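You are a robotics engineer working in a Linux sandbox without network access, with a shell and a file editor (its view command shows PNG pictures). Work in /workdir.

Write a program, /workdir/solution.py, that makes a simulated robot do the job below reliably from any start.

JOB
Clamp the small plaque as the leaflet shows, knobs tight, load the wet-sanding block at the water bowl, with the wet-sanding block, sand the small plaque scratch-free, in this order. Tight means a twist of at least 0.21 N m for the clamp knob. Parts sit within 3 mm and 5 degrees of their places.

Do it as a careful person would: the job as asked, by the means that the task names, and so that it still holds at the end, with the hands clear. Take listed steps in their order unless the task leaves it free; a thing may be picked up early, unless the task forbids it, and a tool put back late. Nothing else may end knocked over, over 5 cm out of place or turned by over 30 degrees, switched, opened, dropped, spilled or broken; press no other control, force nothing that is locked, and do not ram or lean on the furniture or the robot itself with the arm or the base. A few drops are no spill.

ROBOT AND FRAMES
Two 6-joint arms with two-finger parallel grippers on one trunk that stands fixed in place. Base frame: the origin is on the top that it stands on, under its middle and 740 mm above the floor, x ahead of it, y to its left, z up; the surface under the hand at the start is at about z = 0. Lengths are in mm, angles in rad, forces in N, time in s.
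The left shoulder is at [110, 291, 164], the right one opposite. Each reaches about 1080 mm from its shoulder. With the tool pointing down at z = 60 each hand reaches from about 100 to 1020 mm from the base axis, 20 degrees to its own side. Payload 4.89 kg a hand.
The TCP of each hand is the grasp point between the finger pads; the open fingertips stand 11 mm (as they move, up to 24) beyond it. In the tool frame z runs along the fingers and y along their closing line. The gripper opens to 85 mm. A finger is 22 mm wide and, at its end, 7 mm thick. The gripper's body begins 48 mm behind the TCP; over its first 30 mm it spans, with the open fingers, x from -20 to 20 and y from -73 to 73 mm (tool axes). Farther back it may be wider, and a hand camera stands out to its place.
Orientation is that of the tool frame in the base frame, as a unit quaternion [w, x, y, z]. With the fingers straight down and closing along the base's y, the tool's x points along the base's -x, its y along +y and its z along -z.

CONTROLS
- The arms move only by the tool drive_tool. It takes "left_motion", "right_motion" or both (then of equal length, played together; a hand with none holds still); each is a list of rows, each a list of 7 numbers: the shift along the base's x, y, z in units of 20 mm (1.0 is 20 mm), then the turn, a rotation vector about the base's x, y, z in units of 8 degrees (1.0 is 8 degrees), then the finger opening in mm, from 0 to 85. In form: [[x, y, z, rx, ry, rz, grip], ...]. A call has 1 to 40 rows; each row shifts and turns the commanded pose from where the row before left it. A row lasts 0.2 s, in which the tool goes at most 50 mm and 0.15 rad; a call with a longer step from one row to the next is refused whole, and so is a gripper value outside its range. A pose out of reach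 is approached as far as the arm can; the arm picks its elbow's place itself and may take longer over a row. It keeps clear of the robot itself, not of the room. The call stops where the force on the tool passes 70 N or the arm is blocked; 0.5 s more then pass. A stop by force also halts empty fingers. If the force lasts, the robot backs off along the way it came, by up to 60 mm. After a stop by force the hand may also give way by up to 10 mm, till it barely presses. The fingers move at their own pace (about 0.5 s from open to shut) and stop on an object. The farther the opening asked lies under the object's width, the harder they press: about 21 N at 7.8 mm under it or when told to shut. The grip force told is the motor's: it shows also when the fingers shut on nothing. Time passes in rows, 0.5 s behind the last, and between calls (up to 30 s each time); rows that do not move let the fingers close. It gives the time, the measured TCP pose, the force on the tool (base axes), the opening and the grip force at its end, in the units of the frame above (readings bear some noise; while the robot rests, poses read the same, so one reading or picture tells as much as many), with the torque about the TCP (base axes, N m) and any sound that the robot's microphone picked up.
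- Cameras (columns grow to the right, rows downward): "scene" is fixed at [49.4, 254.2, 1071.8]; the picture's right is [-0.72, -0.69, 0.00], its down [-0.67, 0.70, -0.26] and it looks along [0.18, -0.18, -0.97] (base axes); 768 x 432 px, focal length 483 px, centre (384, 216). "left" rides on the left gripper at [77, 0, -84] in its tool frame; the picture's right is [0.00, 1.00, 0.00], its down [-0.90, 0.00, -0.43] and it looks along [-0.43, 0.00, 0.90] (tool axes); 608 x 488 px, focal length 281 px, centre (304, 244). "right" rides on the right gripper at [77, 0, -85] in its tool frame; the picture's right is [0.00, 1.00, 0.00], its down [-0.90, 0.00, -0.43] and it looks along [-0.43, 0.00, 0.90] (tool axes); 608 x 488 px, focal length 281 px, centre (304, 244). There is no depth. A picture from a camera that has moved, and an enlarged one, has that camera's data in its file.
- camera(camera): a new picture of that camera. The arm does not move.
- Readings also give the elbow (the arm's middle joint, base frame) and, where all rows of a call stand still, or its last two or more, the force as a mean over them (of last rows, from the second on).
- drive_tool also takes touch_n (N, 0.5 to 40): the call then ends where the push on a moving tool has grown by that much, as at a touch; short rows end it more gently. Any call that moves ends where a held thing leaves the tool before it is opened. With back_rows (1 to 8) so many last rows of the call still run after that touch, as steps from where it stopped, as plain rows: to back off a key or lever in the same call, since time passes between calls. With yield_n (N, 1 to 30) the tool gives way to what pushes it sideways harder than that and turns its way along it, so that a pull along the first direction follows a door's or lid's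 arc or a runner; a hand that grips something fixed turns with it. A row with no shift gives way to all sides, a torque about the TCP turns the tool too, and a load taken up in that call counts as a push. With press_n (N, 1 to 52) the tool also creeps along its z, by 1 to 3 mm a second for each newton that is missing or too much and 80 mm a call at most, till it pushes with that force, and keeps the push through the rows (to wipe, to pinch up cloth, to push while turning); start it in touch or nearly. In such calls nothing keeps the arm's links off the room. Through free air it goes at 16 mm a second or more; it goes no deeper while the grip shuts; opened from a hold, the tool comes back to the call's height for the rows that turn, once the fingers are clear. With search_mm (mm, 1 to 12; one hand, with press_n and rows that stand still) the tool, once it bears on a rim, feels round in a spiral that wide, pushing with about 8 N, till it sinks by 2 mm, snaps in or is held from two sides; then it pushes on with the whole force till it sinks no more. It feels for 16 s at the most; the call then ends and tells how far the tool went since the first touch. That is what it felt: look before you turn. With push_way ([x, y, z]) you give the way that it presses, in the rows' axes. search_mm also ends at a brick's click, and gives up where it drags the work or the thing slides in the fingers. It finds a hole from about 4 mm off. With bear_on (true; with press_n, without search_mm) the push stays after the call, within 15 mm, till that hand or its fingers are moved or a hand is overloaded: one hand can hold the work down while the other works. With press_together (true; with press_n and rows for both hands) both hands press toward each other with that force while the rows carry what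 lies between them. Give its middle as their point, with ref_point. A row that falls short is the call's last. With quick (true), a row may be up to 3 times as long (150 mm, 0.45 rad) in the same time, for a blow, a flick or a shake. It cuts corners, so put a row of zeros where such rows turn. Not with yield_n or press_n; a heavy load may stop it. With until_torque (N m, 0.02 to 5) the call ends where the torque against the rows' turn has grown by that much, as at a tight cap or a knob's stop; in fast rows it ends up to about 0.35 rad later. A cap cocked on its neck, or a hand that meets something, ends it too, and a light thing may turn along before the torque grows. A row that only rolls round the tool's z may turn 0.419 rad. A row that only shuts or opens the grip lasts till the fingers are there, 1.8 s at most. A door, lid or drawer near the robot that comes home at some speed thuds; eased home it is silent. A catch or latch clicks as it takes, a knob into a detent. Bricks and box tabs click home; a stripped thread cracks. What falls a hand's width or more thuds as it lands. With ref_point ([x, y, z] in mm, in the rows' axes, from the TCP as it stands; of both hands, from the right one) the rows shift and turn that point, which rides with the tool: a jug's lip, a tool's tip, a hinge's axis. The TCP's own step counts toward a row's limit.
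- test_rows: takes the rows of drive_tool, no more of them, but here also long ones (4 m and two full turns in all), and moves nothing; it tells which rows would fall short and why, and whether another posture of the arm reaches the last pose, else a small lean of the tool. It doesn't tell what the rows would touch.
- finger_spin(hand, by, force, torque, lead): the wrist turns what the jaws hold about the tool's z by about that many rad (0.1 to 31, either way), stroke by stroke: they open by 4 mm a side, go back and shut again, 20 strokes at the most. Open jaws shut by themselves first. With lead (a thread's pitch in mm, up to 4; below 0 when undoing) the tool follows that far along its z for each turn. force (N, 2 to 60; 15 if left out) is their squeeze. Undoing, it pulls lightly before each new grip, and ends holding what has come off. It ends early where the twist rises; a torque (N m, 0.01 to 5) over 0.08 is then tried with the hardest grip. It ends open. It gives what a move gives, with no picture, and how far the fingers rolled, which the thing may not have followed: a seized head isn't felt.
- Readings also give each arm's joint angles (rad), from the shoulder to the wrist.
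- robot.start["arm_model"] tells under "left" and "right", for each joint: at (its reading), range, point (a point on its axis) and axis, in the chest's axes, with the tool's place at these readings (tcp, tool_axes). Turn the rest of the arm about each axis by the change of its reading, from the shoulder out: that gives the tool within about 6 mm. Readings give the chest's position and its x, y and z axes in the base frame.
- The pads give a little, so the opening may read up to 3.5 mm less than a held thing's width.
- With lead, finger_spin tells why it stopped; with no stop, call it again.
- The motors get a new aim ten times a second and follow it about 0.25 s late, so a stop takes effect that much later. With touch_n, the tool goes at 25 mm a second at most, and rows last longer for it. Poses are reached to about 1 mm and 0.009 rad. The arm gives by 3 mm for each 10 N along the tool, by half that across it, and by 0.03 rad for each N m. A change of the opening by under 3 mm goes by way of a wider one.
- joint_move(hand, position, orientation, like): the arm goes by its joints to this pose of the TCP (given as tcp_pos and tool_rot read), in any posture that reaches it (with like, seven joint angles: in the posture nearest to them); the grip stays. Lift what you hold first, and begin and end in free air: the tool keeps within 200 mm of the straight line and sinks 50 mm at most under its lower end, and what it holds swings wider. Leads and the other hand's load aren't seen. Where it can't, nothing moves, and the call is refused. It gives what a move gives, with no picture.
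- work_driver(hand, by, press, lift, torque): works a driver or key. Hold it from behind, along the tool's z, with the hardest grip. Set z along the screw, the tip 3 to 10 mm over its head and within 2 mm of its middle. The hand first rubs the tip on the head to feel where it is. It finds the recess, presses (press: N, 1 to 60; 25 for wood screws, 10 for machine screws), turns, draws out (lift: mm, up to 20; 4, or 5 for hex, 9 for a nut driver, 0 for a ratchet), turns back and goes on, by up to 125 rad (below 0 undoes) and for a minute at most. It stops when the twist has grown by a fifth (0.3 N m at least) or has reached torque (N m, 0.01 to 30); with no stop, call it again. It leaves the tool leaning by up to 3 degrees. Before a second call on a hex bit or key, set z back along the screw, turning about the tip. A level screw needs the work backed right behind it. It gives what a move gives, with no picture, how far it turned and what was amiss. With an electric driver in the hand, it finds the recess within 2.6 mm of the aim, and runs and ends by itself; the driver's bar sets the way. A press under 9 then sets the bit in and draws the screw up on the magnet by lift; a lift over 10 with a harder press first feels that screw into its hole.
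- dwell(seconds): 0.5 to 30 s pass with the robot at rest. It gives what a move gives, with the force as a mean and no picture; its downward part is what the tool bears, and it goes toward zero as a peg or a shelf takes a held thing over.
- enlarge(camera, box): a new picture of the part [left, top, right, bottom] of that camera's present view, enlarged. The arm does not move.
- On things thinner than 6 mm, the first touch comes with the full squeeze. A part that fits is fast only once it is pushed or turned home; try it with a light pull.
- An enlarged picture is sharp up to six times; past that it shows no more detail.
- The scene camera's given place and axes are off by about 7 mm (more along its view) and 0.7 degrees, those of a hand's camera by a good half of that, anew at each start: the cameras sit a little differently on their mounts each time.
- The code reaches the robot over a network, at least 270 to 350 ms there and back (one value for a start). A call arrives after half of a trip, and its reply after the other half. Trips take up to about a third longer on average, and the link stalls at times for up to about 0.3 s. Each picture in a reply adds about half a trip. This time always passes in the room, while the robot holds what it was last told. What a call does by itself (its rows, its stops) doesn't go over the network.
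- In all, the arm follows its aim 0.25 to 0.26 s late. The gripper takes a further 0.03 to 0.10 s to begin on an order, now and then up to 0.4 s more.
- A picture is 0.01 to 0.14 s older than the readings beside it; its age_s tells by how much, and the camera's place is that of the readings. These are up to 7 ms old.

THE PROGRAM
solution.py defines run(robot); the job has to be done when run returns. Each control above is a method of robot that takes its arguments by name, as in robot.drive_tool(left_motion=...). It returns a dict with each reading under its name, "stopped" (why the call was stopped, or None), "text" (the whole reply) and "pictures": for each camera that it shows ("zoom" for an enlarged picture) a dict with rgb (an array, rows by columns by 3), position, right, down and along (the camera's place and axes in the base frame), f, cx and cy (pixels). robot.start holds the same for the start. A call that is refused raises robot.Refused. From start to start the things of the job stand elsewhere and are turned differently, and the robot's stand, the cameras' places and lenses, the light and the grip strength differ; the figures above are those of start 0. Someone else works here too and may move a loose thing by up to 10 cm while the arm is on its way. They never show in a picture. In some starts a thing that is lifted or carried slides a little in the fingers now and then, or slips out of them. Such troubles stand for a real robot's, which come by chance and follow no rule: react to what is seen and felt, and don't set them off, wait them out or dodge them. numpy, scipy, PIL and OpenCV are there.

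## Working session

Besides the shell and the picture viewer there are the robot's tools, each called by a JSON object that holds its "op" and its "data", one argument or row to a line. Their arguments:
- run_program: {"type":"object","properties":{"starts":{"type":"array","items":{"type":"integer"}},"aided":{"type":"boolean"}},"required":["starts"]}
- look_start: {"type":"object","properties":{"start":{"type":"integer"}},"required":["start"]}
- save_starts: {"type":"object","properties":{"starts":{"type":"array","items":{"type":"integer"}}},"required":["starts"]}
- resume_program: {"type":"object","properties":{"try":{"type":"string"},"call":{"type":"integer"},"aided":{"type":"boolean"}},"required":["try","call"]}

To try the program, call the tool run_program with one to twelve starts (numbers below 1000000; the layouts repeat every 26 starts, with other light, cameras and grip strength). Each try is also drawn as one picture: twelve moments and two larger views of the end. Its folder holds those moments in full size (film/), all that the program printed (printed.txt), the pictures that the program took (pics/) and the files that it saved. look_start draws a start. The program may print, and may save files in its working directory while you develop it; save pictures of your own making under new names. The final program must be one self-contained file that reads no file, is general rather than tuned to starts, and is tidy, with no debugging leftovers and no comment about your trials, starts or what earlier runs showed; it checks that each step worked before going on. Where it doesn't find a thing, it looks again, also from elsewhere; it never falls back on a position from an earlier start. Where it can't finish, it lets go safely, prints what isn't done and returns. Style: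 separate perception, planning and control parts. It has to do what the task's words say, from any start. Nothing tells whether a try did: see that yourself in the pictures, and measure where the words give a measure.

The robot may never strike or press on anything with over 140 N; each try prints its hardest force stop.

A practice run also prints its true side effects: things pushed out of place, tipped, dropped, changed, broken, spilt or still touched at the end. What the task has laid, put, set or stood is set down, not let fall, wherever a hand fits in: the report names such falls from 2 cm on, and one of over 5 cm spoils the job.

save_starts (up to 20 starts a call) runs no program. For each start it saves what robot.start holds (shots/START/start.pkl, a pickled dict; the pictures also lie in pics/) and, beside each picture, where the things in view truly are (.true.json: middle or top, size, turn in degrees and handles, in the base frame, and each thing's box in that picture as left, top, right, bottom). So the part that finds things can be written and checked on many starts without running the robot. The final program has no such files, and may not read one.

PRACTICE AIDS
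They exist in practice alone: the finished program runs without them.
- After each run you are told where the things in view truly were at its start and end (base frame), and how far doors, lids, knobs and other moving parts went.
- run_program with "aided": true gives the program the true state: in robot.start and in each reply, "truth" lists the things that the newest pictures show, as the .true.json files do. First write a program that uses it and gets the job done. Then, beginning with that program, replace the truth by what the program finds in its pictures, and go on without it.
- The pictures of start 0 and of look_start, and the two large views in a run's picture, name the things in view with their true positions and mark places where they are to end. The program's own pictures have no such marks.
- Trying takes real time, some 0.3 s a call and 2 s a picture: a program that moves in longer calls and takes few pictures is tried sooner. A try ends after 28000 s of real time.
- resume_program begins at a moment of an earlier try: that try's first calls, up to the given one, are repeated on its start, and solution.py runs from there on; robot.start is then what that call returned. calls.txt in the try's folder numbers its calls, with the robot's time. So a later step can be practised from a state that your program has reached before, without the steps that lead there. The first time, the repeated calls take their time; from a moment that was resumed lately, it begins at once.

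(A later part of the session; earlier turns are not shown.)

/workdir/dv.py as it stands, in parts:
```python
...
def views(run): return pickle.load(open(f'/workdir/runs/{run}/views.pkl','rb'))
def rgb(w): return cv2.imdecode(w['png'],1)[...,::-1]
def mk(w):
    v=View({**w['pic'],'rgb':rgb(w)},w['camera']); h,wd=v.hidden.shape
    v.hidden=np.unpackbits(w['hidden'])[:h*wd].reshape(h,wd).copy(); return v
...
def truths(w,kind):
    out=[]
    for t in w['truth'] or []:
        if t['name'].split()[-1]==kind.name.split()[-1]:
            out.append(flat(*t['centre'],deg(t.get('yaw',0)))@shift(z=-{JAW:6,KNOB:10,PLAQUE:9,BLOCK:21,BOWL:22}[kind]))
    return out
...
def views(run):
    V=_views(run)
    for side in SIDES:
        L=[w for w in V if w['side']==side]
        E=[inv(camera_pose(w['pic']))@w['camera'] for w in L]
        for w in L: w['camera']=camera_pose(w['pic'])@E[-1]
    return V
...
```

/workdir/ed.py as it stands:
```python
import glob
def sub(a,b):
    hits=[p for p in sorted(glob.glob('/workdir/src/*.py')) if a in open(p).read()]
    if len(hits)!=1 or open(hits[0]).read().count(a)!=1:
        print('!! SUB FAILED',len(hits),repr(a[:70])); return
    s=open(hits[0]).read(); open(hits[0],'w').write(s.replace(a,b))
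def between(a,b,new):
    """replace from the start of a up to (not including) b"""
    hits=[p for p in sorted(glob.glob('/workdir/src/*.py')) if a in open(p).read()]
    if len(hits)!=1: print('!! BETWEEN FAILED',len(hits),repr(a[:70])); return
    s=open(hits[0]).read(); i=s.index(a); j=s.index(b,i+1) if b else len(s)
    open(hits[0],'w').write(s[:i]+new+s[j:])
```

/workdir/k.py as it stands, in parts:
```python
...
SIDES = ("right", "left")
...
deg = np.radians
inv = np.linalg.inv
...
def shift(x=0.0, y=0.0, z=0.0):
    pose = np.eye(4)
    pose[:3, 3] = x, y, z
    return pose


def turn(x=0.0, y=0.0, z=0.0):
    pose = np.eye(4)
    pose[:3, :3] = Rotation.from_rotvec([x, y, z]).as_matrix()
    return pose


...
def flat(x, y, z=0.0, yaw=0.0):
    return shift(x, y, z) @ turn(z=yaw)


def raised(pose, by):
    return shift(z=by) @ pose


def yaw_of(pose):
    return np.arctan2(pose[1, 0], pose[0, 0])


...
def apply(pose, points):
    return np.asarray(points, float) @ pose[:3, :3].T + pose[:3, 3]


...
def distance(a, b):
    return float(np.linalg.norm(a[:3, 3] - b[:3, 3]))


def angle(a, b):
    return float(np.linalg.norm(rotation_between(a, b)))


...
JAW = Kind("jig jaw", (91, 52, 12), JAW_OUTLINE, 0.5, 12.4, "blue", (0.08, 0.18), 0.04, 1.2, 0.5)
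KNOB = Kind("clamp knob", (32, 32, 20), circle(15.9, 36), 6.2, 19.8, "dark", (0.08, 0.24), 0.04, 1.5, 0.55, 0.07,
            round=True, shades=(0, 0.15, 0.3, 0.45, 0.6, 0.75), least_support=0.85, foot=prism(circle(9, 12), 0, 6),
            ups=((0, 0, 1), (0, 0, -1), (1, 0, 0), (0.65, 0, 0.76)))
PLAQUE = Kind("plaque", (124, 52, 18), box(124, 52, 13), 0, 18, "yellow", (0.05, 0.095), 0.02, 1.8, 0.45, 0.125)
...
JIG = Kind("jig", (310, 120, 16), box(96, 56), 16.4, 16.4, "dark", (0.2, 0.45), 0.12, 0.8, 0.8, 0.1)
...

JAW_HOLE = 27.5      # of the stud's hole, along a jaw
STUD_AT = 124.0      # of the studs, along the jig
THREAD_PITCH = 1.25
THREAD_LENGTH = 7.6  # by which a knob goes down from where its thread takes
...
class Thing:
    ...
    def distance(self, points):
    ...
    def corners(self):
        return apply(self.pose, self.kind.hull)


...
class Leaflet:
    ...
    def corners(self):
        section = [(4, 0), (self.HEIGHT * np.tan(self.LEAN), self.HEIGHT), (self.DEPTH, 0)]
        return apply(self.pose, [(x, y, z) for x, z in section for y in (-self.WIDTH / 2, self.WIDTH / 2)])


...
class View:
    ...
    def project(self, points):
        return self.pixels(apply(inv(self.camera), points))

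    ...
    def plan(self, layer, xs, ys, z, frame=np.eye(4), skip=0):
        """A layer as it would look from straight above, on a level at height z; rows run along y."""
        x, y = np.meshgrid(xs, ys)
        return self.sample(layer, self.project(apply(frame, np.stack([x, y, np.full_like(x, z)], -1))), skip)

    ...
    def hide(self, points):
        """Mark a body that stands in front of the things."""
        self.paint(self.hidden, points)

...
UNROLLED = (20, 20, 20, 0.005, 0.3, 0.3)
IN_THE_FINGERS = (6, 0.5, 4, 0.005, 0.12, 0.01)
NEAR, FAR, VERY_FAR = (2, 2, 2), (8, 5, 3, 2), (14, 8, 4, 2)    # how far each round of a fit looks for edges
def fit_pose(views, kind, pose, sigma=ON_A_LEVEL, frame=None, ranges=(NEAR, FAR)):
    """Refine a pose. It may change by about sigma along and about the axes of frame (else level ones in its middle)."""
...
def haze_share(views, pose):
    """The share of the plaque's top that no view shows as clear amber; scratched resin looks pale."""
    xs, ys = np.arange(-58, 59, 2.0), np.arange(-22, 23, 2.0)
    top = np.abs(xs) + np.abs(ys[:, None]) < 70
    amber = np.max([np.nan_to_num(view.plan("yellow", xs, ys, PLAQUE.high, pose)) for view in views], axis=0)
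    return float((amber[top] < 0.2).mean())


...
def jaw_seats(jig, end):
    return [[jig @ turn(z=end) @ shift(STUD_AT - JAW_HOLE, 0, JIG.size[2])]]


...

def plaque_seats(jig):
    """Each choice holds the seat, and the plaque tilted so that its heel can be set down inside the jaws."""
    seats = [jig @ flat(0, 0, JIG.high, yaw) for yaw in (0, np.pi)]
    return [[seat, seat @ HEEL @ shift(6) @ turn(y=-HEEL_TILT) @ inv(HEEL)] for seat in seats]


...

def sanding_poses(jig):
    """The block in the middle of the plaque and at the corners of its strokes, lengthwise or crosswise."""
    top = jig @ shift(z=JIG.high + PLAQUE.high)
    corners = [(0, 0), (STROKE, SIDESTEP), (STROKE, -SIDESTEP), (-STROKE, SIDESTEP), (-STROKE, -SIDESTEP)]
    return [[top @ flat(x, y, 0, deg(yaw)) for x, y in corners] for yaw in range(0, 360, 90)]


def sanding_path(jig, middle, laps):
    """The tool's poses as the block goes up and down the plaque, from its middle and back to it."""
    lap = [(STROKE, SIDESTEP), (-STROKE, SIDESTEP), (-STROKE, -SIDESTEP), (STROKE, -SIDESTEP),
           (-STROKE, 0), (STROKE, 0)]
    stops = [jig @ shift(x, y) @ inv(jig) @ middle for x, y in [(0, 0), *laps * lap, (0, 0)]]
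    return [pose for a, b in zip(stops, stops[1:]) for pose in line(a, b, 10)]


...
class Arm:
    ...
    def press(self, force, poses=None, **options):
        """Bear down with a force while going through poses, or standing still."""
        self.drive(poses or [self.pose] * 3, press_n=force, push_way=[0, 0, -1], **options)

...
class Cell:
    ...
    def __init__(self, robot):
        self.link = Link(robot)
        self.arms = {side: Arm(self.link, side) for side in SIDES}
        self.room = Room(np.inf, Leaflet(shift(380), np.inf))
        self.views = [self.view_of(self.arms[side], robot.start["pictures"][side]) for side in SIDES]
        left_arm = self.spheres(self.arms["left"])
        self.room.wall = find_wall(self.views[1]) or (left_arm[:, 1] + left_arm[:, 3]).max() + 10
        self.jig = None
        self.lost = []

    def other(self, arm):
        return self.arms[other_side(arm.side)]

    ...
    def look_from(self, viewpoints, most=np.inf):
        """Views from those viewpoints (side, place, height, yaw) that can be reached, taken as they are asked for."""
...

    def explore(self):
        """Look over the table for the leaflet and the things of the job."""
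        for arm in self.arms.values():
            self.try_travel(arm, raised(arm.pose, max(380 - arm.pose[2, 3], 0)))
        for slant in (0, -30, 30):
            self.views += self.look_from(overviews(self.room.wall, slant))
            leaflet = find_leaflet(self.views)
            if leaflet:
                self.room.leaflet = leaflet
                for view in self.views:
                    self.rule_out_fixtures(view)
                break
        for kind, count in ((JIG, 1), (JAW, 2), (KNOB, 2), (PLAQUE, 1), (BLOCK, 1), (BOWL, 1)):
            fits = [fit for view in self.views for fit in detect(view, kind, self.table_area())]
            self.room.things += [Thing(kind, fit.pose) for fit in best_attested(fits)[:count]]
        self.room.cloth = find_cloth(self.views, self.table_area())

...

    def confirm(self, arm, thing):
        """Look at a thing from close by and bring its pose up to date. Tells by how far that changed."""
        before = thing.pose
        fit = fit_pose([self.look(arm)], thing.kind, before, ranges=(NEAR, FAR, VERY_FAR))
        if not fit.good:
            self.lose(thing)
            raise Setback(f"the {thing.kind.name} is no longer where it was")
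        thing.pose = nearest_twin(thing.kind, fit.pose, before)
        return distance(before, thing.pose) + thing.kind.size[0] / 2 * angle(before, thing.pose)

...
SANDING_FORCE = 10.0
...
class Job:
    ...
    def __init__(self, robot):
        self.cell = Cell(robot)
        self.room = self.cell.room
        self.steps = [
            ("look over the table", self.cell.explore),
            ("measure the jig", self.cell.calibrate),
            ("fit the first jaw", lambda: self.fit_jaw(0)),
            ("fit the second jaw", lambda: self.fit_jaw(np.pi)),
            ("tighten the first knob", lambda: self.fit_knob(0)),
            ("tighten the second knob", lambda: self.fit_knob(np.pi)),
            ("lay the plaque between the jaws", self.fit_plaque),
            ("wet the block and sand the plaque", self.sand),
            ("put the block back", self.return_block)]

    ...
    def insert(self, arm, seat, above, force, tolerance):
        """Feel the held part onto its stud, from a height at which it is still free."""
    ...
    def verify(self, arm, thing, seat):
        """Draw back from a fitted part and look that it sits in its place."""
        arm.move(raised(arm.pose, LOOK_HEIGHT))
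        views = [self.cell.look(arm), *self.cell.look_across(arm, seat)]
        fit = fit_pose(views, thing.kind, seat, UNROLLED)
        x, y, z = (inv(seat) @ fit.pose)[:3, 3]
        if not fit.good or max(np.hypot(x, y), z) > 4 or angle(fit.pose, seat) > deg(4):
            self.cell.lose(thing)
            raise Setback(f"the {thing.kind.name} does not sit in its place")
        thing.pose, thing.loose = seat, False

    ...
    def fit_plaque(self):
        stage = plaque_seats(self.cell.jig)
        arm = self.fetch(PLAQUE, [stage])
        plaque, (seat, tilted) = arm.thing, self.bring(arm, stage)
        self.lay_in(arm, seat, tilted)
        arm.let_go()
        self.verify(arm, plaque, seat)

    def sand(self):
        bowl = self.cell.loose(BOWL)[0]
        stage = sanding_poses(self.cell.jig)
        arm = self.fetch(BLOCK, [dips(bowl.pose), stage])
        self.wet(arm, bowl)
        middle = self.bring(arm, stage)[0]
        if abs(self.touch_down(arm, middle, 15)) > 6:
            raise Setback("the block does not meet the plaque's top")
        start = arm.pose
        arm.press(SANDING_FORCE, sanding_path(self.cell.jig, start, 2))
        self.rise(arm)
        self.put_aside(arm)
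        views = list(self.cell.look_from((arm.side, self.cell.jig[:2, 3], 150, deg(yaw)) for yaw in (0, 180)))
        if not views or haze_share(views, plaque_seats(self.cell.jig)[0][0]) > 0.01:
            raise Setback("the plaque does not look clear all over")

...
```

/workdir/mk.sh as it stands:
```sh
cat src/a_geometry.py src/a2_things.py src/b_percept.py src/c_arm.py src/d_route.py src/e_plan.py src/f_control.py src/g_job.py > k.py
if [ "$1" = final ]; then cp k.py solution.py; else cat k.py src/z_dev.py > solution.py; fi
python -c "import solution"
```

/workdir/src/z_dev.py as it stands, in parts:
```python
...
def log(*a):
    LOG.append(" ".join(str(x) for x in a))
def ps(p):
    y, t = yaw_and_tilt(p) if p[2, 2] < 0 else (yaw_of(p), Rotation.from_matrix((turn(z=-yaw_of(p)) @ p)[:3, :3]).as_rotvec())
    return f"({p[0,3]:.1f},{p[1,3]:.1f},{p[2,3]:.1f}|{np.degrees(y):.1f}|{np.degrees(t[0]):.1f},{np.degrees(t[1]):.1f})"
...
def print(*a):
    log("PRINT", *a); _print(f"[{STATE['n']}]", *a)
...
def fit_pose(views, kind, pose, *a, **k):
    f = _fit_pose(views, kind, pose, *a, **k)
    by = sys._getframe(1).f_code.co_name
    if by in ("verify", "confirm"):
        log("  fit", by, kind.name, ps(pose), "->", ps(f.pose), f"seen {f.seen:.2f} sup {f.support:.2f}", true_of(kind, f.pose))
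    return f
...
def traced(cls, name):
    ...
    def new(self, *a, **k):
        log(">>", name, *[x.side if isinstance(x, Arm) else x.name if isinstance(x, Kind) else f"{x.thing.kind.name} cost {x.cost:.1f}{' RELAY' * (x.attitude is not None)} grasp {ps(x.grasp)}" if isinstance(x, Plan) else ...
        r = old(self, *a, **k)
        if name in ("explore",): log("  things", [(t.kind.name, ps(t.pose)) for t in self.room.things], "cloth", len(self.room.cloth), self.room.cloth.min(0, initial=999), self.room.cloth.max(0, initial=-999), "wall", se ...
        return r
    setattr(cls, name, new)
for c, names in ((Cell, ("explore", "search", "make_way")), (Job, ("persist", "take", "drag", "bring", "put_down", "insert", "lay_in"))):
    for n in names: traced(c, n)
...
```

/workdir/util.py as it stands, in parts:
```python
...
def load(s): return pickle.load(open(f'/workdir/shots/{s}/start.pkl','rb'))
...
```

View /workdir/v/s.png

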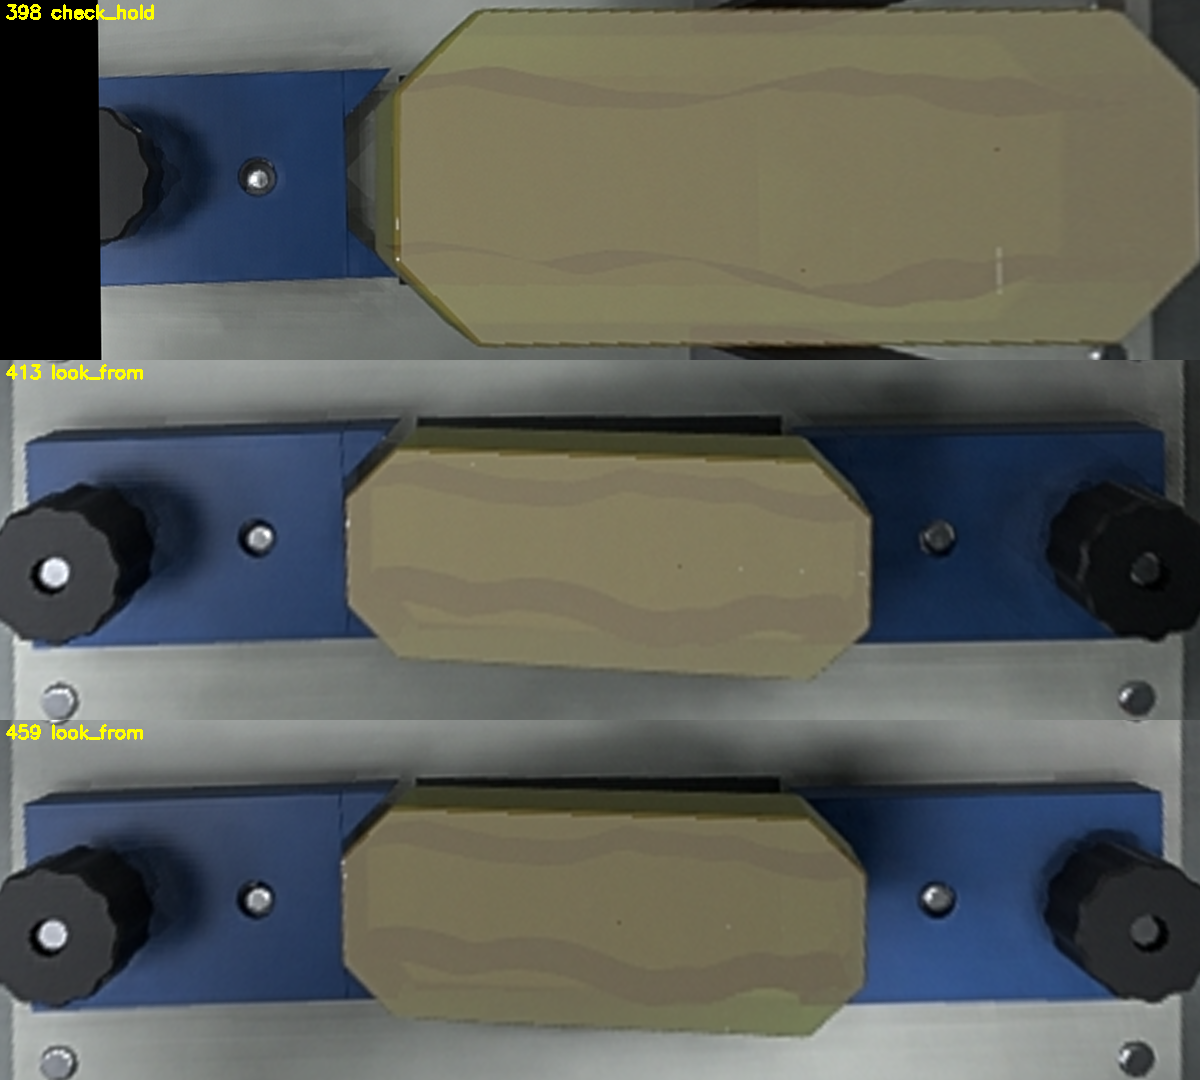

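```bash
cd /workdir && cat > t32.py <<'E'
import glob,re,numpy as np
rows={'plaque':[], 'jig jaw':[]}
for f in sorted(glob.glob('runs/02[0-9]_*/log.txt')):
    for l in open(f):
        m=re.match(r'\s+fit verify (plaque|jig jaw) \((.*?)\) -> \((.*?)\) seen (\S+) sup (\S+) true \[(.*?)\] (\S+) (\S+)',l)
        if m:
            a=[float(x) for x in re.split('[,|]',m[2])]; b=[float(x) for x in re.split('[,|]',m[3])]; t=[float(x) for x in m[6].split(',')]
            rows[m[1]].append((f.split('/')[1],round(np.hypot(b[0]-a[0],b[1]-a[1]),1),round(b[2]-a[2],1),round(b[3]-a[3],1),b[5],float(m[5]),t[2],m[8]))
for k,R in rows.items():
    ok=[r for r in R if r[6]<=(25 if k=='plaque' else 22)]
    print(k,len(R),len(ok))
    A=np.array([r[1:6] for r in ok]); print(' seated min',A.min(0),'max',A.max(0),'sd',A.std(0).round(2))
    for r in R:
        if r not in ok or abs(r[4])>2.5 or r[2]>2: print('  ',r)
E
python t32.py
cat > t33.py <<'E'
from dv import *
for run in sorted(glob.glob('runs/028*')):
    V=pickle.load(open(run+'/views.pkl','rb'))
    L=[w for w in V if w['jig'] is not None and abs(w['tool'][2,3]-150)<2 and distance(w['tool'],raised(w['jig'],150))<80][-2:]
    jig=L[0]['jig']; vs=[mk(w) for w in L]
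    out=[]
    for end in (0,np.pi):
        seat=jaw_seats(jig,end)[0][0]
        T=min(truths(L[-1],JAW),key=lambda t:distance(t,seat))
        fits=[fit_pose(v,JAW,seat,(1.5,1.5,0,0,0,0.04)) for v in ([vs[0]],[vs[1]],vs)]
        out.append(' '.join(f"({(inv(seat)@f.pose)[0,3]:.1f},{(inv(seat)@f.pose)[1,3]:.1f},{np.degrees(yaw_of(inv(seat)@f.pose)):.1f}|{f.support:.2f})" for f in fits)+f" T {np.degrees(yaw_of(inv(seat)@T)):.1f}")
    print(run[9:],*out,sep='\n    ')
E
python t33.py
```

```text
plaque 61 51
 seated min [ 0.1  -3.8  -1.1  -4.6   0.79] max [2.5 1.5 1.  2.2 1. ] sd [0.42 0.96 0.4  1.04 0.06]
   ('022_start34', np.float64(2.0), 0.0, -0.8, 0.0, 0.9, 32.0, '6')
   ('023_start45', np.float64(5.3), 5.0, 0.0, -6.6, 1.0, 32.0, '6')
   ('023_start50', np.float64(1.5), 4.9, 0.0, -5.6, 0.97, 31.0, '6')
   ('026_start400001', np.float64(7.4), 6.1, -0.4, -6.6, 0.88, 32.0, '7')
   ('028_start100020', np.float64(1.3), 1.5, 0.2, -4.6, 0.87, 25.0, '0')
   ('028_start100020', np.float64(1.0), 5.8, 0.3, -5.2, 0.95, 31.0, '6')
   ('028_start200010', np.float64(2.0), 4.9, 0.2, -6.1, 1.0, 31.0, '6')
   ('028_start200010', np.float64(1.1), 5.9, 0.3, -4.8, 0.96, 31.0, '6')
   ('028_start200010', np.float64(2.0), 7.0, 0.8, -7.0, 0.99, 31.0, '6')
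   ('028_start200010', np.float64(1.5), 5.2, 0.6, -4.9, 0.92, 31.0, '6')
   ('028_start200010', np.float64(1.3), 6.0, -0.2, -5.6, 0.94, 31.0, '6')
jig jaw 107 107
 seated min [ 0.   -1.8  -2.2  -1.4   0.83] max [1.4 1.2 1.7 2.1 1. ] sd [0.3  0.53 0.91 0.62 0.04]
start100009
    (1.0,0.1,0.7|0.66) (0.6,1.9,-0.9|0.67) (0.3,0.7,0.2|0.64) T 1.0
    (-0.3,0.5,-0.3|0.72) (0.3,-0.6,0.0|0.67) (-0.1,-0.1,-0.2|0.69) T -0.0
start100020
    (-0.6,-1.5,1.3|0.68) (0.3,1.0,-0.6|0.50) (-0.8,-0.5,1.4|0.65) T 0.8
    (-0.6,0.9,-1.4|0.72) (-0.7,0.2,-0.6|0.64) (-0.8,0.5,-1.0|0.67) T -1.2
start200010
    (0.4,-0.9,-0.7|0.65) (0.2,0.0,-1.4|0.72) (0.3,-0.5,-1.2|0.65) T -1.1
    (0.5,0.3,-2.1|0.68) (1.7,0.2,-1.8|0.67) (1.0,0.3,-1.9|0.65) T -2.1
start300017
    (-0.7,-0.3,1.8|0.70) (0.8,1.3,-0.8|0.57) (-0.5,0.0,1.7|0.64) T 1.9
    (0.3,-0.9,-0.5|0.63) (0.7,-0.6,0.0|0.67) (0.6,-0.7,-0.1|0.67) T -0.1Traceback (most recent call last):
  File "/workdir/t33.py", line 10, in <module>
    fits=[fit_pose(v,JAW,seat,(1.5,1.5,0,0,0,0.04)) for v in ([vs[0]],[vs[1]],vs)]
                                                                       ~~^^^
IndexError: list index out of range
```

```bash
cd /workdir && python - <<'E'
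import sys; sys.path.insert(0,'/workdir')
from ed import *
sub('''JAW_HOLE = 27.5      # of the stud's hole, along a jaw
''','''JAW_HOLE = 27.5      # of the stud's hole, along a jaw
JAW_FORK = -39.0     # of the middle between the fork's slanting faces, along a jaw
''')
sub('''def plaque_seats(jig):
    """Each choice holds the seat, and the plaque tilted so that its heel can be set down inside the jaws."""
    seats = [jig @ flat(0, 0, JIG.high, yaw) for yaw in (0, np.pi)]
''','''def pocket_between(jaws):
    """The frame on the jig's pad in the middle between two jaws' forks, x from one to the other."""
    one, two = (apply(jaw.pose, [JAW_FORK, 0, 0]) for jaw in jaws)
    return flat(*(one + two)[:2] / 2, JIG.high, np.arctan2(one[1] - two[1], one[0] - two[0]))


def plaque_seats(pocket):
    """Each choice holds the seat, and the plaque tilted so that its heel can be set down inside the jaws."""
    seats = [pocket, pocket @ turn(z=np.pi)]
''')
sub('''def sanding_poses(jig):
    """The block in the middle of the plaque and at the corners of its strokes, lengthwise or crosswise."""
    top = jig @ shift(z=JIG.high + PLAQUE.high)
''','''def sanding_poses(plaque):
    """The block in the middle of the plaque and at the corners of its strokes, lengthwise or crosswise."""
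    top = raised(plaque, PLAQUE.high)
''')
sub("def sanding_path(jig, middle, laps):","def sanding_path(plaque, middle, laps):")
sub("stops = [jig @ shift(x, y) @ inv(jig) @ middle","stops = [plaque @ shift(x, y) @ inv(plaque) @ middle")
sub('''    def explore(self):
''','''    def look_over_jig(self):
        """Views of the jig from both its long sides."""
        return [view for yaw in yaw_of(self.jig) + deg([90, -90])
                for view in self.look_from(((side, self.jig[:2, 3], 150, yaw) for side in SIDES), 1)]

    def explore(self):
''')
sub('''    def confirm(self, arm, thing):
''','''    def measure_pocket(self):
        """Measure the place between the jaws: they have some play and turn with their knobs."""
        views = self.look_over_jig()
        jaws, knobs = ([thing for thing in self.room.things if thing.kind is kind] for kind in (JAW, KNOB))
        for view, knob in itertools.product(views, knobs):
            view.hide(knob.corners())
        for jaw in jaws if views else ():
            fit = fit_pose(views, JAW, jaw.pose, ON_ITS_PINS)
            if fit.good:
                jaw.pose = fit.pose
        self.pocket = pocket_between(jaws)

    def confirm(self, arm, thing):
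''')
sub('''        self.jig = None
''','''        self.jig = self.pocket = None
''')
sub('''IN_THE_FINGERS = ''','''ON_ITS_PINS = (1.5, 1.5, 0, 0, 0, 0.04)
IN_THE_FINGERS = ''')
sub('''            ("lay the plaque between''','''            ("measure the place between the jaws", self.cell.measure_pocket),
            ("lay the plaque between''')
sub("stage = plaque_seats(self.cell.jig)","stage = plaque_seats(self.cell.pocket)")
sub("stage = sanding_poses(self.cell.jig)","stage = sanding_poses(self.cell.pocket)")
sub('''        start = arm.pose
        arm.press(SANDING_FORCE, sanding_path(self.cell.jig, start, 2))
''','''        arm.press(SANDING_FORCE, sanding_path(self.cell.pocket, arm.pose, 2))
''')
sub('''        views = list(self.cell.look_from((arm.side, self.cell.jig[:2, 3], 150, deg(yaw)) for yaw in (0, 180)))
        if not views or haze_share(views, plaque_seats(self.cell.jig)[0][0]) > 0.01:
''','''        views = self.cell.look_over_jig()
        if not views or haze_share(views, self.cell.pocket) > 0.01:
''')
sub("max(np.hypot(x, y), z) > 4 or angle(fit.pose, seat) > deg(4)","max(np.hypot(x, y), z) > 3.5 or angle(fit.pose, seat) > deg(5)")
sub('''if by in ("verify", "confirm"):''','''if by in ("verify", "confirm", "measure_pocket"):''')
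sub('''        if name in ("explore",): log(''','''        if name == "measure_pocket": log("  pocket", ps(self.pocket), "jig", ps(self.jig))
        if name in ("explore",): log(''')
sub('''(Cell, ("explore", "search", "make_way"))''','''(Cell, ("explore", "search", "make_way", "measure_pocket"))''')
E
sh mk.sh
cat > t34.py <<'E'
from dv import *
# haze share of the unsanded plaque in the pocket (verify views) and of the sanded one
for run in sorted(glob.glob('runs/02[78]*')):
    V=pickle.load(open(run+'/views.pkl','rb'))
    log=open(run+'/log.txt').read().split('\n')
    n=[int(log[i-1].split()[0]) for i,l in enumerate(log) if 'fit verify plaque' in l][-1]
    k=[i for i,w in enumerate(V) if w['n']==n][0]
    P=V[k]['jig']@shift(z=JIG.high)
    def stats(ws):
        xs, ys = np.arange(-58, 59, 2.0), np.arange(-22, 23, 2.0); top = np.abs(xs) + np.abs(ys[:, None]) < 70
        a=np.max([np.nan_to_num(mk(w).plan("yellow", xs, ys, PLAQUE.high, P)) for w in ws],axis=0)[top]
        return np.percentile(a,[0,1,50,99]), round(haze_share([mk(w) for w in ws],P),3)
    L=[w for w in V if w['n']>n and abs(w['tool'][2,3]-150)<2 and w['by']=='look_from'][-2:]
    print(run[5:],stats(V[k-1:k+1]),stats(L) if L else '')
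E
python t34.py
```

```text
027_start100009 (array([0.12, 0.13, 0.13, 0.15]), 1.0) (array([0.29, 0.31, 0.33, 0.35]), 0.0)
027_start100015 (array([0.12, 0.13, 0.13, 0.14]), 1.0) (array([0.31, 0.32, 0.34, 0.36]), 0.0)
027_start100020 (array([0.12, 0.12, 0.13, 0.14]), 1.0) (array([0.29, 0.3 , 0.33, 0.35]), 0.0)
027_start100037 (array([0.12, 0.12, 0.13, 0.14]), 1.0) (array([0.28, 0.31, 0.33, 0.34]), 0.0)
027_start200005 (array([0.13, 0.13, 0.13, 0.15]), 1.0) (array([0.28, 0.31, 0.34, 0.35]), 0.0)
027_start200010 (array([0.12, 0.13, 0.13, 0.14]), 1.0) (array([0.31, 0.33, 0.34, 0.36]), 0.0)
027_start200043 (array([0.12, 0.12, 0.13, 0.14]), 1.0) (array([0.27, 0.3 , 0.32, 0.34]), 0.0)
027_start300025 (array([0.12, 0.13, 0.13, 0.15]), 1.0) (array([0.28, 0.29, 0.33, 0.35]), 0.0)
027_start400021 (array([0.12, 0.13, 0.13, 0.15]), 1.0) (array([0.29, 0.3 , 0.33, 0.35]), 0.0)
027_start500003 (array([0.12, 0.13, 0.13, 0.15]), 1.0) (array([0.31, 0.31, 0.34, 0.35]), 0.0)
028_start100009 (array([0.13, 0.13, 0.13, 0.15]), 1.0) (array([0.28, 0.29, 0.33, 0.35]), 0.0)
028_start100020 (array([0.12, 0.13, 0.13, 0.14]), 1.0) (array([0.28, 0.3 , 0.33, 0.35]), 0.0)
028_start200010 (array([0.12, 0.12, 0.13, 0.15]), 1.0) (array([0.29, 0.3 , 0.34, 0.35]), 0.0)
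028_start300017 (array([0.12, 0.12, 0.13, 0.15]), 1.0) (array([0.29, 0.31, 0.34, 0.35]), 0.0)
028_start400004 (array([0.13, 0.13, 0.13, 0.14]), 1.0) (array([0.26, 0.27, 0.33, 0.34]), 0.0)
028_start47 (array([0.12, 0.13, 0.13, 0.15]), 1.0) (array([0.29, 0.31, 0.34, 0.35]), 0.0)
028_start48 (array([0.13, 0.13, 0.13, 0.14]), 1.0) (array([0.3 , 0.32, 0.33, 0.35]), 0.0)
028_start49 (array([0.12, 0.12, 0.13, 0.14]), 1.0) (array([0.3 , 0.31, 0.32, 0.34]), 0.0)
028_start500003 (array([0.12, 0.12, 0.13, 0.14]), 1.0) (array([0.27, 0.31, 0.33, 0.35]), 0.0)
028_start500033 (array([0.12, 0.13, 0.13, 0.15]), 1.0) (array([0.29, 0.31, 0.33, 0.35]), 0.0)
```

```bash
cd /workdir && cat > t35.py <<'E'
from dv import *
V=pickle.load(open('runs/028_start48/views.pkl','rb'))
best=None
L=flat(483+10,184,0,deg(3))
ims=[]
for w in V[:10]:
    v=mk(w)
    s,t=np.meshgrid(np.arange(215,-215,-0.45),np.arange(310,0,-0.45))
    P=apply(flat(505,184,0,deg(3)),np.stack([t*.5,s,t*.866],-1))
    px=v.project(P).astype(np.float32)
    ok=((px>0)&(px<[608,488])).all(-1).mean()
    ims.append((ok,cv2.remap(rgb(w)[...,::-1].copy(),px[...,0],px[...,1],cv2.INTER_CUBIC)))
ims.sort(key=lambda a:-a[0]); print([round(a[0],2) for a in ims])
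w=[w for w in V if abs(w['tool'][2,3]-150)<2][-1]
v=mk(w); x,y=np.meshgrid(np.arange(-150,150,0.314),np.arange(-50,50,0.314))
px=v.project(apply(w['jig'],np.stack([x,y,np.full_like(x,34.4)],-1))).astype(np.float32)
p=cv2.remap(rgb(w)[...,::-1].copy(),px[...,0],px[...,1],cv2.INTER_CUBIC)
cv2.imwrite('v/s.png',np.vstack([ims[0][1][:,:955],p[:,:955]]))
E
python t35.py; ls pics | head; ls runs/00[3-6]* -d
```

```text
[np.float64(1.0), np.float64(1.0), np.float64(0.92), np.float64(0.79), np.float64(0.6), np.float64(0.54), np.float64(0.27), np.float64(0.22), np.float64(0.16), np.float64(0.06)]
runs/003_start7
runs/004_start0
runs/005_start0
runs/006_start0
```

View /workdir/v/s.png

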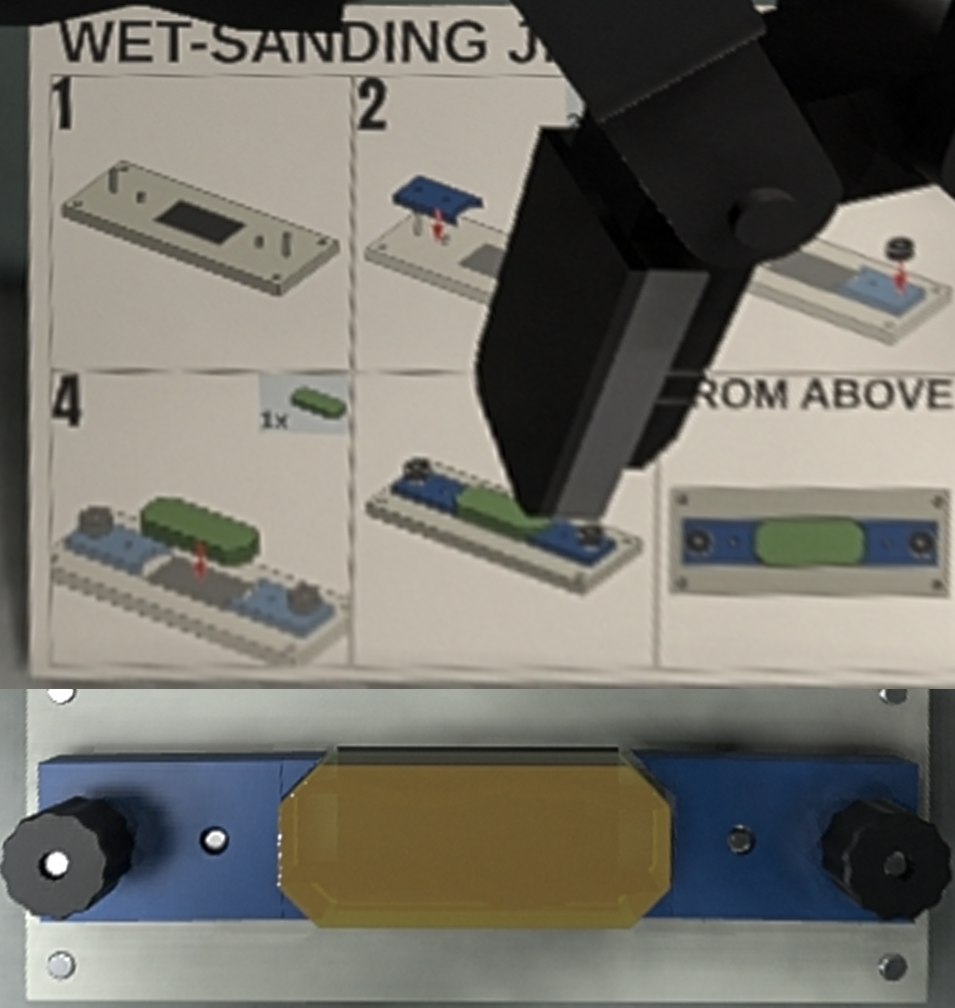

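{"op": "run_program", "data": {
  "starts": [200010,100020,45,50,34,51,52,53,54,55],
  "aided": true
}}

```text
start 200010: the program ran to its end; ended at 1012 s after 411 calls; force stops 0; side effects: none; picture: runs/029_start200010/film.png
truly, at the start (base frame, mm): small plaque middle [110.0, 234.0, 9.0], turned 58.0 degrees; jig jaw middle [135.0, 53.0, 6.0], turned 136.0 degrees; jig jaw middle [119.0, -69.0, 6.0], turned -38.0 degrees; clamp knob middle [256.0, -86.0, 10.0], turned 14.0 degrees; clamp knob middle [386.0, -133.0, 10.0], turned -38.0 degrees; wet-sanding block middle [384.0, 292.0, 21.0], turned -8.0 degrees; water bowl middle [359.0, 430.0, 22.0], turned -142.0 degrees; sanding leaflet middle [594.0, 83.0, 133.0], turned -93.0 degrees
truly, at the end (base frame, mm): small plaque middle [295.0, 104.0, 25.0], turned 90.0 degrees; jig jaw middle [294.0, 202.0, 22.0], turned 90.0 degrees; jig jaw middle [294.0, 8.0, 22.0], turned -91.0 degrees; clamp knob middle [295.0, 229.0, 38.0], turned -18.0 degrees; clamp knob middle [295.0, -19.0, 38.0], turned -58.0 degrees; wet-sanding block middle [384.0, 292.0, 21.0], turned -8.0 degrees; water bowl middle [359.0, 430.0, 22.0], turned -142.0 degrees; sanding leaflet middle [594.0, 83.0, 133.0], turned -93.0 degrees; orange t-shirt middle [353.0, -317.0, 31.0]
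[88] Setback (fit the first jaw): the jig jaw slipped out of the fingers.
[121] Setback (fit the first jaw): the jig jaw slipped out of the fingers.
[156] Setback (fit the first jaw): the jig jaw slipped out of the fingers.
[299] Setback (lay the plaque between the jaws): the plaque slipped out of the fingers.

start 100020: the program ran to its end; ended at 1586 s after 640 calls; force stops 0; side effects: none; picture: runs/029_start100020/film.png
truly, at the start (base frame, mm): small plaque middle [317.0, 605.0, 9.0], turned 167.0 degrees; jig jaw middle [125.0, 218.0, 6.0], turned -138.0 degrees; jig jaw middle [333.0, 142.0, 6.0], turned 6.0 degrees; clamp knob middle [383.0, 319.0, 10.0], turned 172.0 degrees; clamp knob middle [464.0, 357.0, 10.0], turned -64.0 degrees; wet-sanding block middle [473.0, 680.0, 21.0], turned -134.0 degrees; water bowl middle [86.0, 736.0, 22.0], turned 35.0 degrees; orange t-shirt middle [353.0, -17.0, 31.0]; sanding leaflet middle [622.0, 405.0, 133.0], turned -92.0 degrees
truly, at the end (base frame, mm): small plaque middle [296.0, 404.0, 25.0], turned 90.0 degrees; jig jaw middle [296.0, 308.0, 22.0], turned -90.0 degrees; jig jaw middle [295.0, 502.0, 22.0], turned 91.0 degrees; clamp knob middle [295.0, 281.0, 38.0], turned -45.0 degrees; clamp knob middle [295.0, 529.0, 38.0], turned 42.0 degrees; wet-sanding block middle [473.0, 679.0, 21.0], turned -135.0 degrees; water bowl middle [86.0, 736.0, 22.0], turned 35.0 degrees; sanding leaflet middle [622.0, 405.0, 133.0], turned -92.0 degrees; orange t-shirt middle [353.0, -17.0, 31.0]
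[141] Setback (tighten the first knob): the clamp knob is no longer where it was.
[174] Setback (tighten the first knob): the clamp knob slipped out of the fingers.
[209] Setback (tighten the first knob): the clamp knob is no longer where it was.
[327] Setback (tighten the first knob): the clamp knob slipped out of the fingers.
[395] Setback (tighten the second knob): the clamp knob slipped out of the fingers.

start 45: the program ran to its end; ended at 825 s after 293 calls; force stops 0; side effects: none; picture: runs/029_start45/film.png
truly, at the start (base frame, mm): small plaque middle [127.0, 230.0, 9.0], turned 13.0 degrees; jig jaw middle [178.0, -68.0, 6.0], turned -110.0 degrees; jig jaw middle [141.0, 51.0, 6.0], turned -61.0 degrees; clamp knob middle [420.0, 3.0, 10.0], turned 13.0 degrees; clamp knob middle [348.0, -129.0, 10.0], turned 86.0 degrees; wet-sanding block middle [417.0, 118.0, 21.0], turned 25.0 degrees; water bowl middle [365.0, 445.0, 22.0], turned -107.0 degrees; sanding leaflet middle [599.0, 163.0, 133.0], turned -84.0 degrees; orange t-shirt middle [353.0, -317.0, 31.0]
truly, at the end (base frame, mm): small plaque middle [295.0, 104.0, 25.0], turned 90.0 degrees; jig jaw middle [295.0, 8.0, 22.0], turned -90.0 degrees; jig jaw middle [296.0, 202.0, 22.0], turned 90.0 degrees; clamp knob middle [295.0, 229.0, 38.0], turned -5.0 degrees; clamp knob middle [295.0, -19.0, 38.0], turned 61.0 degrees; wet-sanding block middle [416.0, 117.0, 21.0], turned 26.0 degrees; water bowl middle [365.0, 445.0, 22.0], turned -107.0 degrees; sanding leaflet middle [599.0, 163.0, 133.0], turned -84.0 degrees; orange t-shirt middle [353.0, -317.0, 31.0]
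[106] Setback (fit the second jaw): the jig jaw is no longer where it was.

start 50: the program ran to its end; ended at 882 s after 326 calls; force stops 0; side effects: none; picture: runs/029_start50/film.png
truly, at the start (base frame, mm): small plaque middle [317.0, 605.0, 9.0], turned 167.0 degrees; jig jaw middle [125.0, 218.0, 6.0], turned -138.0 degrees; jig jaw middle [333.0, 142.0, 6.0], turned 6.0 degrees; clamp knob middle [383.0, 319.0, 10.0], turned 172.0 degrees; clamp knob middle [464.0, 357.0, 10.0], turned -64.0 degrees; wet-sanding block middle [473.0, 680.0, 21.0], turned -134.0 degrees; water bowl middle [86.0, 736.0, 22.0], turned 35.0 degrees; orange t-shirt middle [353.0, -17.0, 31.0]
truly, at the end (base frame, mm): small plaque middle [294.0, 404.0, 25.0], turned 90.0 degrees; jig jaw middle [295.0, 308.0, 22.0], turned -90.0 degrees; jig jaw middle [295.0, 502.0, 22.0], turned 90.0 degrees; clamp knob middle [295.0, 529.0, 38.0], turned 150.0 degrees; clamp knob middle [295.0, 281.0, 38.0], turned -83.0 degrees; wet-sanding block middle [474.0, 680.0, 21.0], turned -134.0 degrees; water bowl middle [86.0, 736.0, 22.0], turned 35.0 degrees; sanding leaflet middle [622.0, 405.0, 133.0], turned -92.0 degrees; orange t-shirt middle [353.0, -17.0, 31.0]
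[121] Setback (fit the second jaw): the jig jaw slipped out of the fingers.

start 34: the program ran to its end; ended at 795 s after 267 calls; force stops 0; side effects: none; picture: runs/029_start34/film.png
truly, at the start (base frame, mm): small plaque middle [212.0, 335.0, 9.0], turned 33.0 degrees; jig jaw middle [443.0, 191.0, 6.0], turned -166.0 degrees; jig jaw middle [383.0, -49.0, 6.0], turned 0.0 degrees; clamp knob middle [417.0, 23.0, 10.0], turned -124.0 degrees; clamp knob middle [439.0, -143.0, 10.0], turned 150.0 degrees; wet-sanding block middle [446.0, 318.0, 21.0], turned -75.0 degrees; water bowl middle [240.0, 491.0, 22.0], turned -168.0 degrees; sanding leaflet middle [622.0, 144.0, 133.0], turned -88.0 degrees; orange t-shirt middle [353.0, -267.0, 31.0]
truly, at the end (base frame, mm): small plaque middle [295.0, 154.0, 25.0], turned 90.0 degrees; jig jaw middle [295.0, 251.0, 22.0], turned 90.0 degrees; jig jaw middle [295.0, 58.0, 22.0], turned -89.0 degrees; clamp knob middle [295.0, 279.0, 38.0], turned -140.0 degrees; clamp knob middle [295.0, 31.0, 38.0], turned 127.0 degrees; wet-sanding block middle [446.0, 317.0, 21.0], turned -75.0 degrees; sanding leaflet middle [622.0, 144.0, 133.0], turned -88.0 degrees; orange t-shirt middle [353.0, -267.0, 31.0]

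start 51: the program ran to its end; ended at 848 s after 279 calls; force stops 0; side effects: none; picture: runs/029_start51/film.png
truly, at the start (base frame, mm): small plaque middle [318.0, 568.0, 9.0], turned -175.0 degrees; jig jaw middle [132.0, 2.0, 6.0], turned 14.0 degrees; jig jaw middle [154.0, 267.0, 6.0], turned -68.0 degrees; clamp knob middle [437.0, 128.0, 10.0], turned -126.0 degrees; clamp knob middle [346.0, 76.0, 10.0], turned 50.0 degrees; wet-sanding block middle [393.0, 464.0, 21.0], turned -66.0 degrees; water bowl middle [128.0, 614.0, 22.0], turned 7.0 degrees; orange t-shirt middle [353.0, -117.0, 31.0]; sanding leaflet middle [586.0, 274.0, 133.0], turned -91.0 degrees
truly, at the end (base frame, mm): small plaque middle [296.0, 305.0, 25.0], turned 91.0 degrees; jig jaw middle [295.0, 209.0, 22.0], turned -92.0 degrees; jig jaw middle [294.0, 401.0, 22.0], turned 90.0 degrees; clamp knob middle [295.0, 181.0, 38.0], turned -167.0 degrees; clamp knob middle [295.0, 429.0, 38.0], turned 22.0 degrees; wet-sanding block middle [393.0, 464.0, 21.0], turned -66.0 degrees; water bowl middle [128.0, 614.0, 22.0], turned 7.0 degrees; sanding leaflet middle [586.0, 274.0, 133.0], turned -91.0 degrees; orange t-shirt middle [353.0, -117.0, 31.0]

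start 52: the program ran to its end; ended at 869 s after 288 calls; force stops 0; side effects: none; picture: runs/029_start52/film.png
truly, at the start (base frame, mm): small plaque middle [282.0, 331.0, 9.0], turned 44.0 degrees; jig jaw middle [185.0, -153.0, 6.0], turned 68.0 degrees; jig jaw middle [120.0, 96.0, 6.0], turned 0.0 degrees; clamp knob middle [281.0, -119.0, 10.0], turned 140.0 degrees; clamp knob middle [378.0, -134.0, 10.0], turned 137.0 degrees; wet-sanding block middle [406.0, 215.0, 21.0], turned 159.0 degrees; water bowl middle [343.0, 492.0, 22.0], turned -76.0 degrees; sanding leaflet middle [564.0, 157.0, 133.0], turned -91.0 degrees
truly, at the end (base frame, mm): small plaque middle [295.0, 105.0, 25.0], turned 92.0 degrees; jig jaw middle [295.0, 8.0, 22.0], turned -92.0 degrees; jig jaw middle [295.0, 201.0, 22.0], turned 88.0 degrees; clamp knob middle [295.0, 229.0, 38.0], turned 124.0 degrees; clamp knob middle [295.0, -19.0, 38.0], turned 117.0 degrees; wet-sanding block middle [405.0, 216.0, 21.0], turned 159.0 degrees; water bowl middle [343.0, 492.0, 22.0], turned -76.0 degrees; sanding leaflet middle [564.0, 157.0, 133.0], turned -91.0 degrees; orange t-shirt middle [353.0, -317.0, 31.0]
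[80] Setback (fit the first jaw): the jig jaw is no longer where it was.

start 53: the program ran to its end; ended at 790 s after 264 calls; force stops 0; side effects: none; picture: runs/029_start53/film.png
truly, at the start (base frame, mm): small plaque middle [282.0, 322.0, 9.0], turned 177.0 degrees; jig jaw middle [143.0, -35.0, 6.0], turned -47.0 degrees; jig jaw middle [245.0, -113.0, 6.0], turned -98.0 degrees; clamp knob middle [410.0, 110.0, 10.0], turned -168.0 degrees; clamp knob middle [310.0, -119.0, 10.0], turned 1.0 degrees; wet-sanding block middle [408.0, 307.0, 21.0], turned 93.0 degrees; water bowl middle [275.0, 489.0, 22.0], turned -150.0 degrees; sanding leaflet middle [567.0, 117.0, 133.0], turned -97.0 degrees
truly, at the end (base frame, mm): small plaque middle [295.0, 105.0, 25.0], turned 90.0 degrees; jig jaw middle [295.0, 201.0, 22.0], turned 91.0 degrees; jig jaw middle [296.0, 8.0, 22.0], turned -90.0 degrees; clamp knob middle [295.0, 229.0, 38.0], turned 168.0 degrees; clamp knob middle [295.0, -19.0, 38.0], turned -10.0 degrees; wet-sanding block middle [409.0, 306.0, 21.0], turned 94.0 degrees; water bowl middle [275.0, 489.0, 22.0], turned -150.0 degrees; sanding leaflet middle [567.0, 117.0, 133.0], turned -97.0 degrees; orange t-shirt middle [353.0, -317.0, 31.0]

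start 54: the program ran to its end; ended at 807 s after 258 calls; force stops 0; side effects: none; picture: runs/029_start54/film.png
truly, at the start (base frame, mm): small plaque middle [105.0, 203.0, 9.0], turned 107.0 degrees; jig jaw middle [64.0, -122.0, 6.0], turned -179.0 degrees; jig jaw middle [256.0, -113.0, 6.0], turned -32.0 degrees; clamp knob middle [436.0, -57.0, 10.0], turned -107.0 degrees; clamp knob middle [358.0, -138.0, 10.0], turned -31.0 degrees; wet-sanding block middle [420.0, 206.0, 21.0], turned -175.0 degrees; water bowl middle [361.0, 399.0, 22.0], turned -77.0 degrees; sanding leaflet middle [576.0, 101.0, 133.0], turned -90.0 degrees; orange t-shirt middle [354.0, -317.0, 31.0]
truly, at the end (base frame, mm): small plaque middle [295.0, 105.0, 25.0], turned 88.0 degrees; jig jaw middle [295.0, 9.0, 22.0], turned -89.0 degrees; jig jaw middle [295.0, 202.0, 22.0], turned 92.0 degrees; clamp knob middle [295.0, 229.0, 38.0], turned -132.0 degrees; clamp knob middle [295.0, -19.0, 38.0], turned -45.0 degrees; wet-sanding block middle [419.0, 206.0, 21.0], turned -175.0 degrees; water bowl middle [361.0, 399.0, 22.0], turned -77.0 degrees; sanding leaflet middle [576.0, 101.0, 133.0], turned -90.0 degrees; orange t-shirt middle [354.0, -317.0, 31.0]

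start 55: the program ran to its end; ended at 882 s after 297 calls; force stops 0; side effects: none; picture: runs/029_start55/film.png
truly, at the start (base frame, mm): small plaque middle [370.0, 310.0, 9.0], turned 1.0 degrees; jig jaw middle [129.0, -10.0, 6.0], turned 173.0 degrees; jig jaw middle [214.0, -217.0, 6.0], turned 89.0 degrees; clamp knob middle [410.0, 22.0, 10.0], turned 139.0 degrees; clamp knob middle [416.0, -74.0, 10.0], turned -124.0 degrees; wet-sanding block middle [429.0, 133.0, 21.0], turned -161.0 degrees; water bowl middle [352.0, 446.0, 22.0], turned 80.0 degrees; sanding leaflet middle [598.0, 193.0, 133.0], turned -86.0 degrees
truly, at the end (base frame, mm): small plaque middle [294.0, 105.0, 25.0], turned 90.0 degrees; jig jaw middle [294.0, 202.0, 22.0], turned 90.0 degrees; jig jaw middle [295.0, 9.0, 22.0], turned -89.0 degrees; clamp knob middle [295.0, 229.0, 38.0], turned 115.0 degrees; clamp knob middle [295.0, -19.0, 38.0], turned -143.0 degrees; wet-sanding block middle [430.0, 133.0, 21.0], turned -161.0 degrees; water bowl middle [352.0, 446.0, 22.0], turned 80.0 degrees; sanding leaflet middle [598.0, 193.0, 133.0], turned -86.0 degrees; orange t-shirt middle [353.0, -317.0, 31.0]
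[83] Setback (fit the first jaw): the jig jaw slipped out of the fingers.
```

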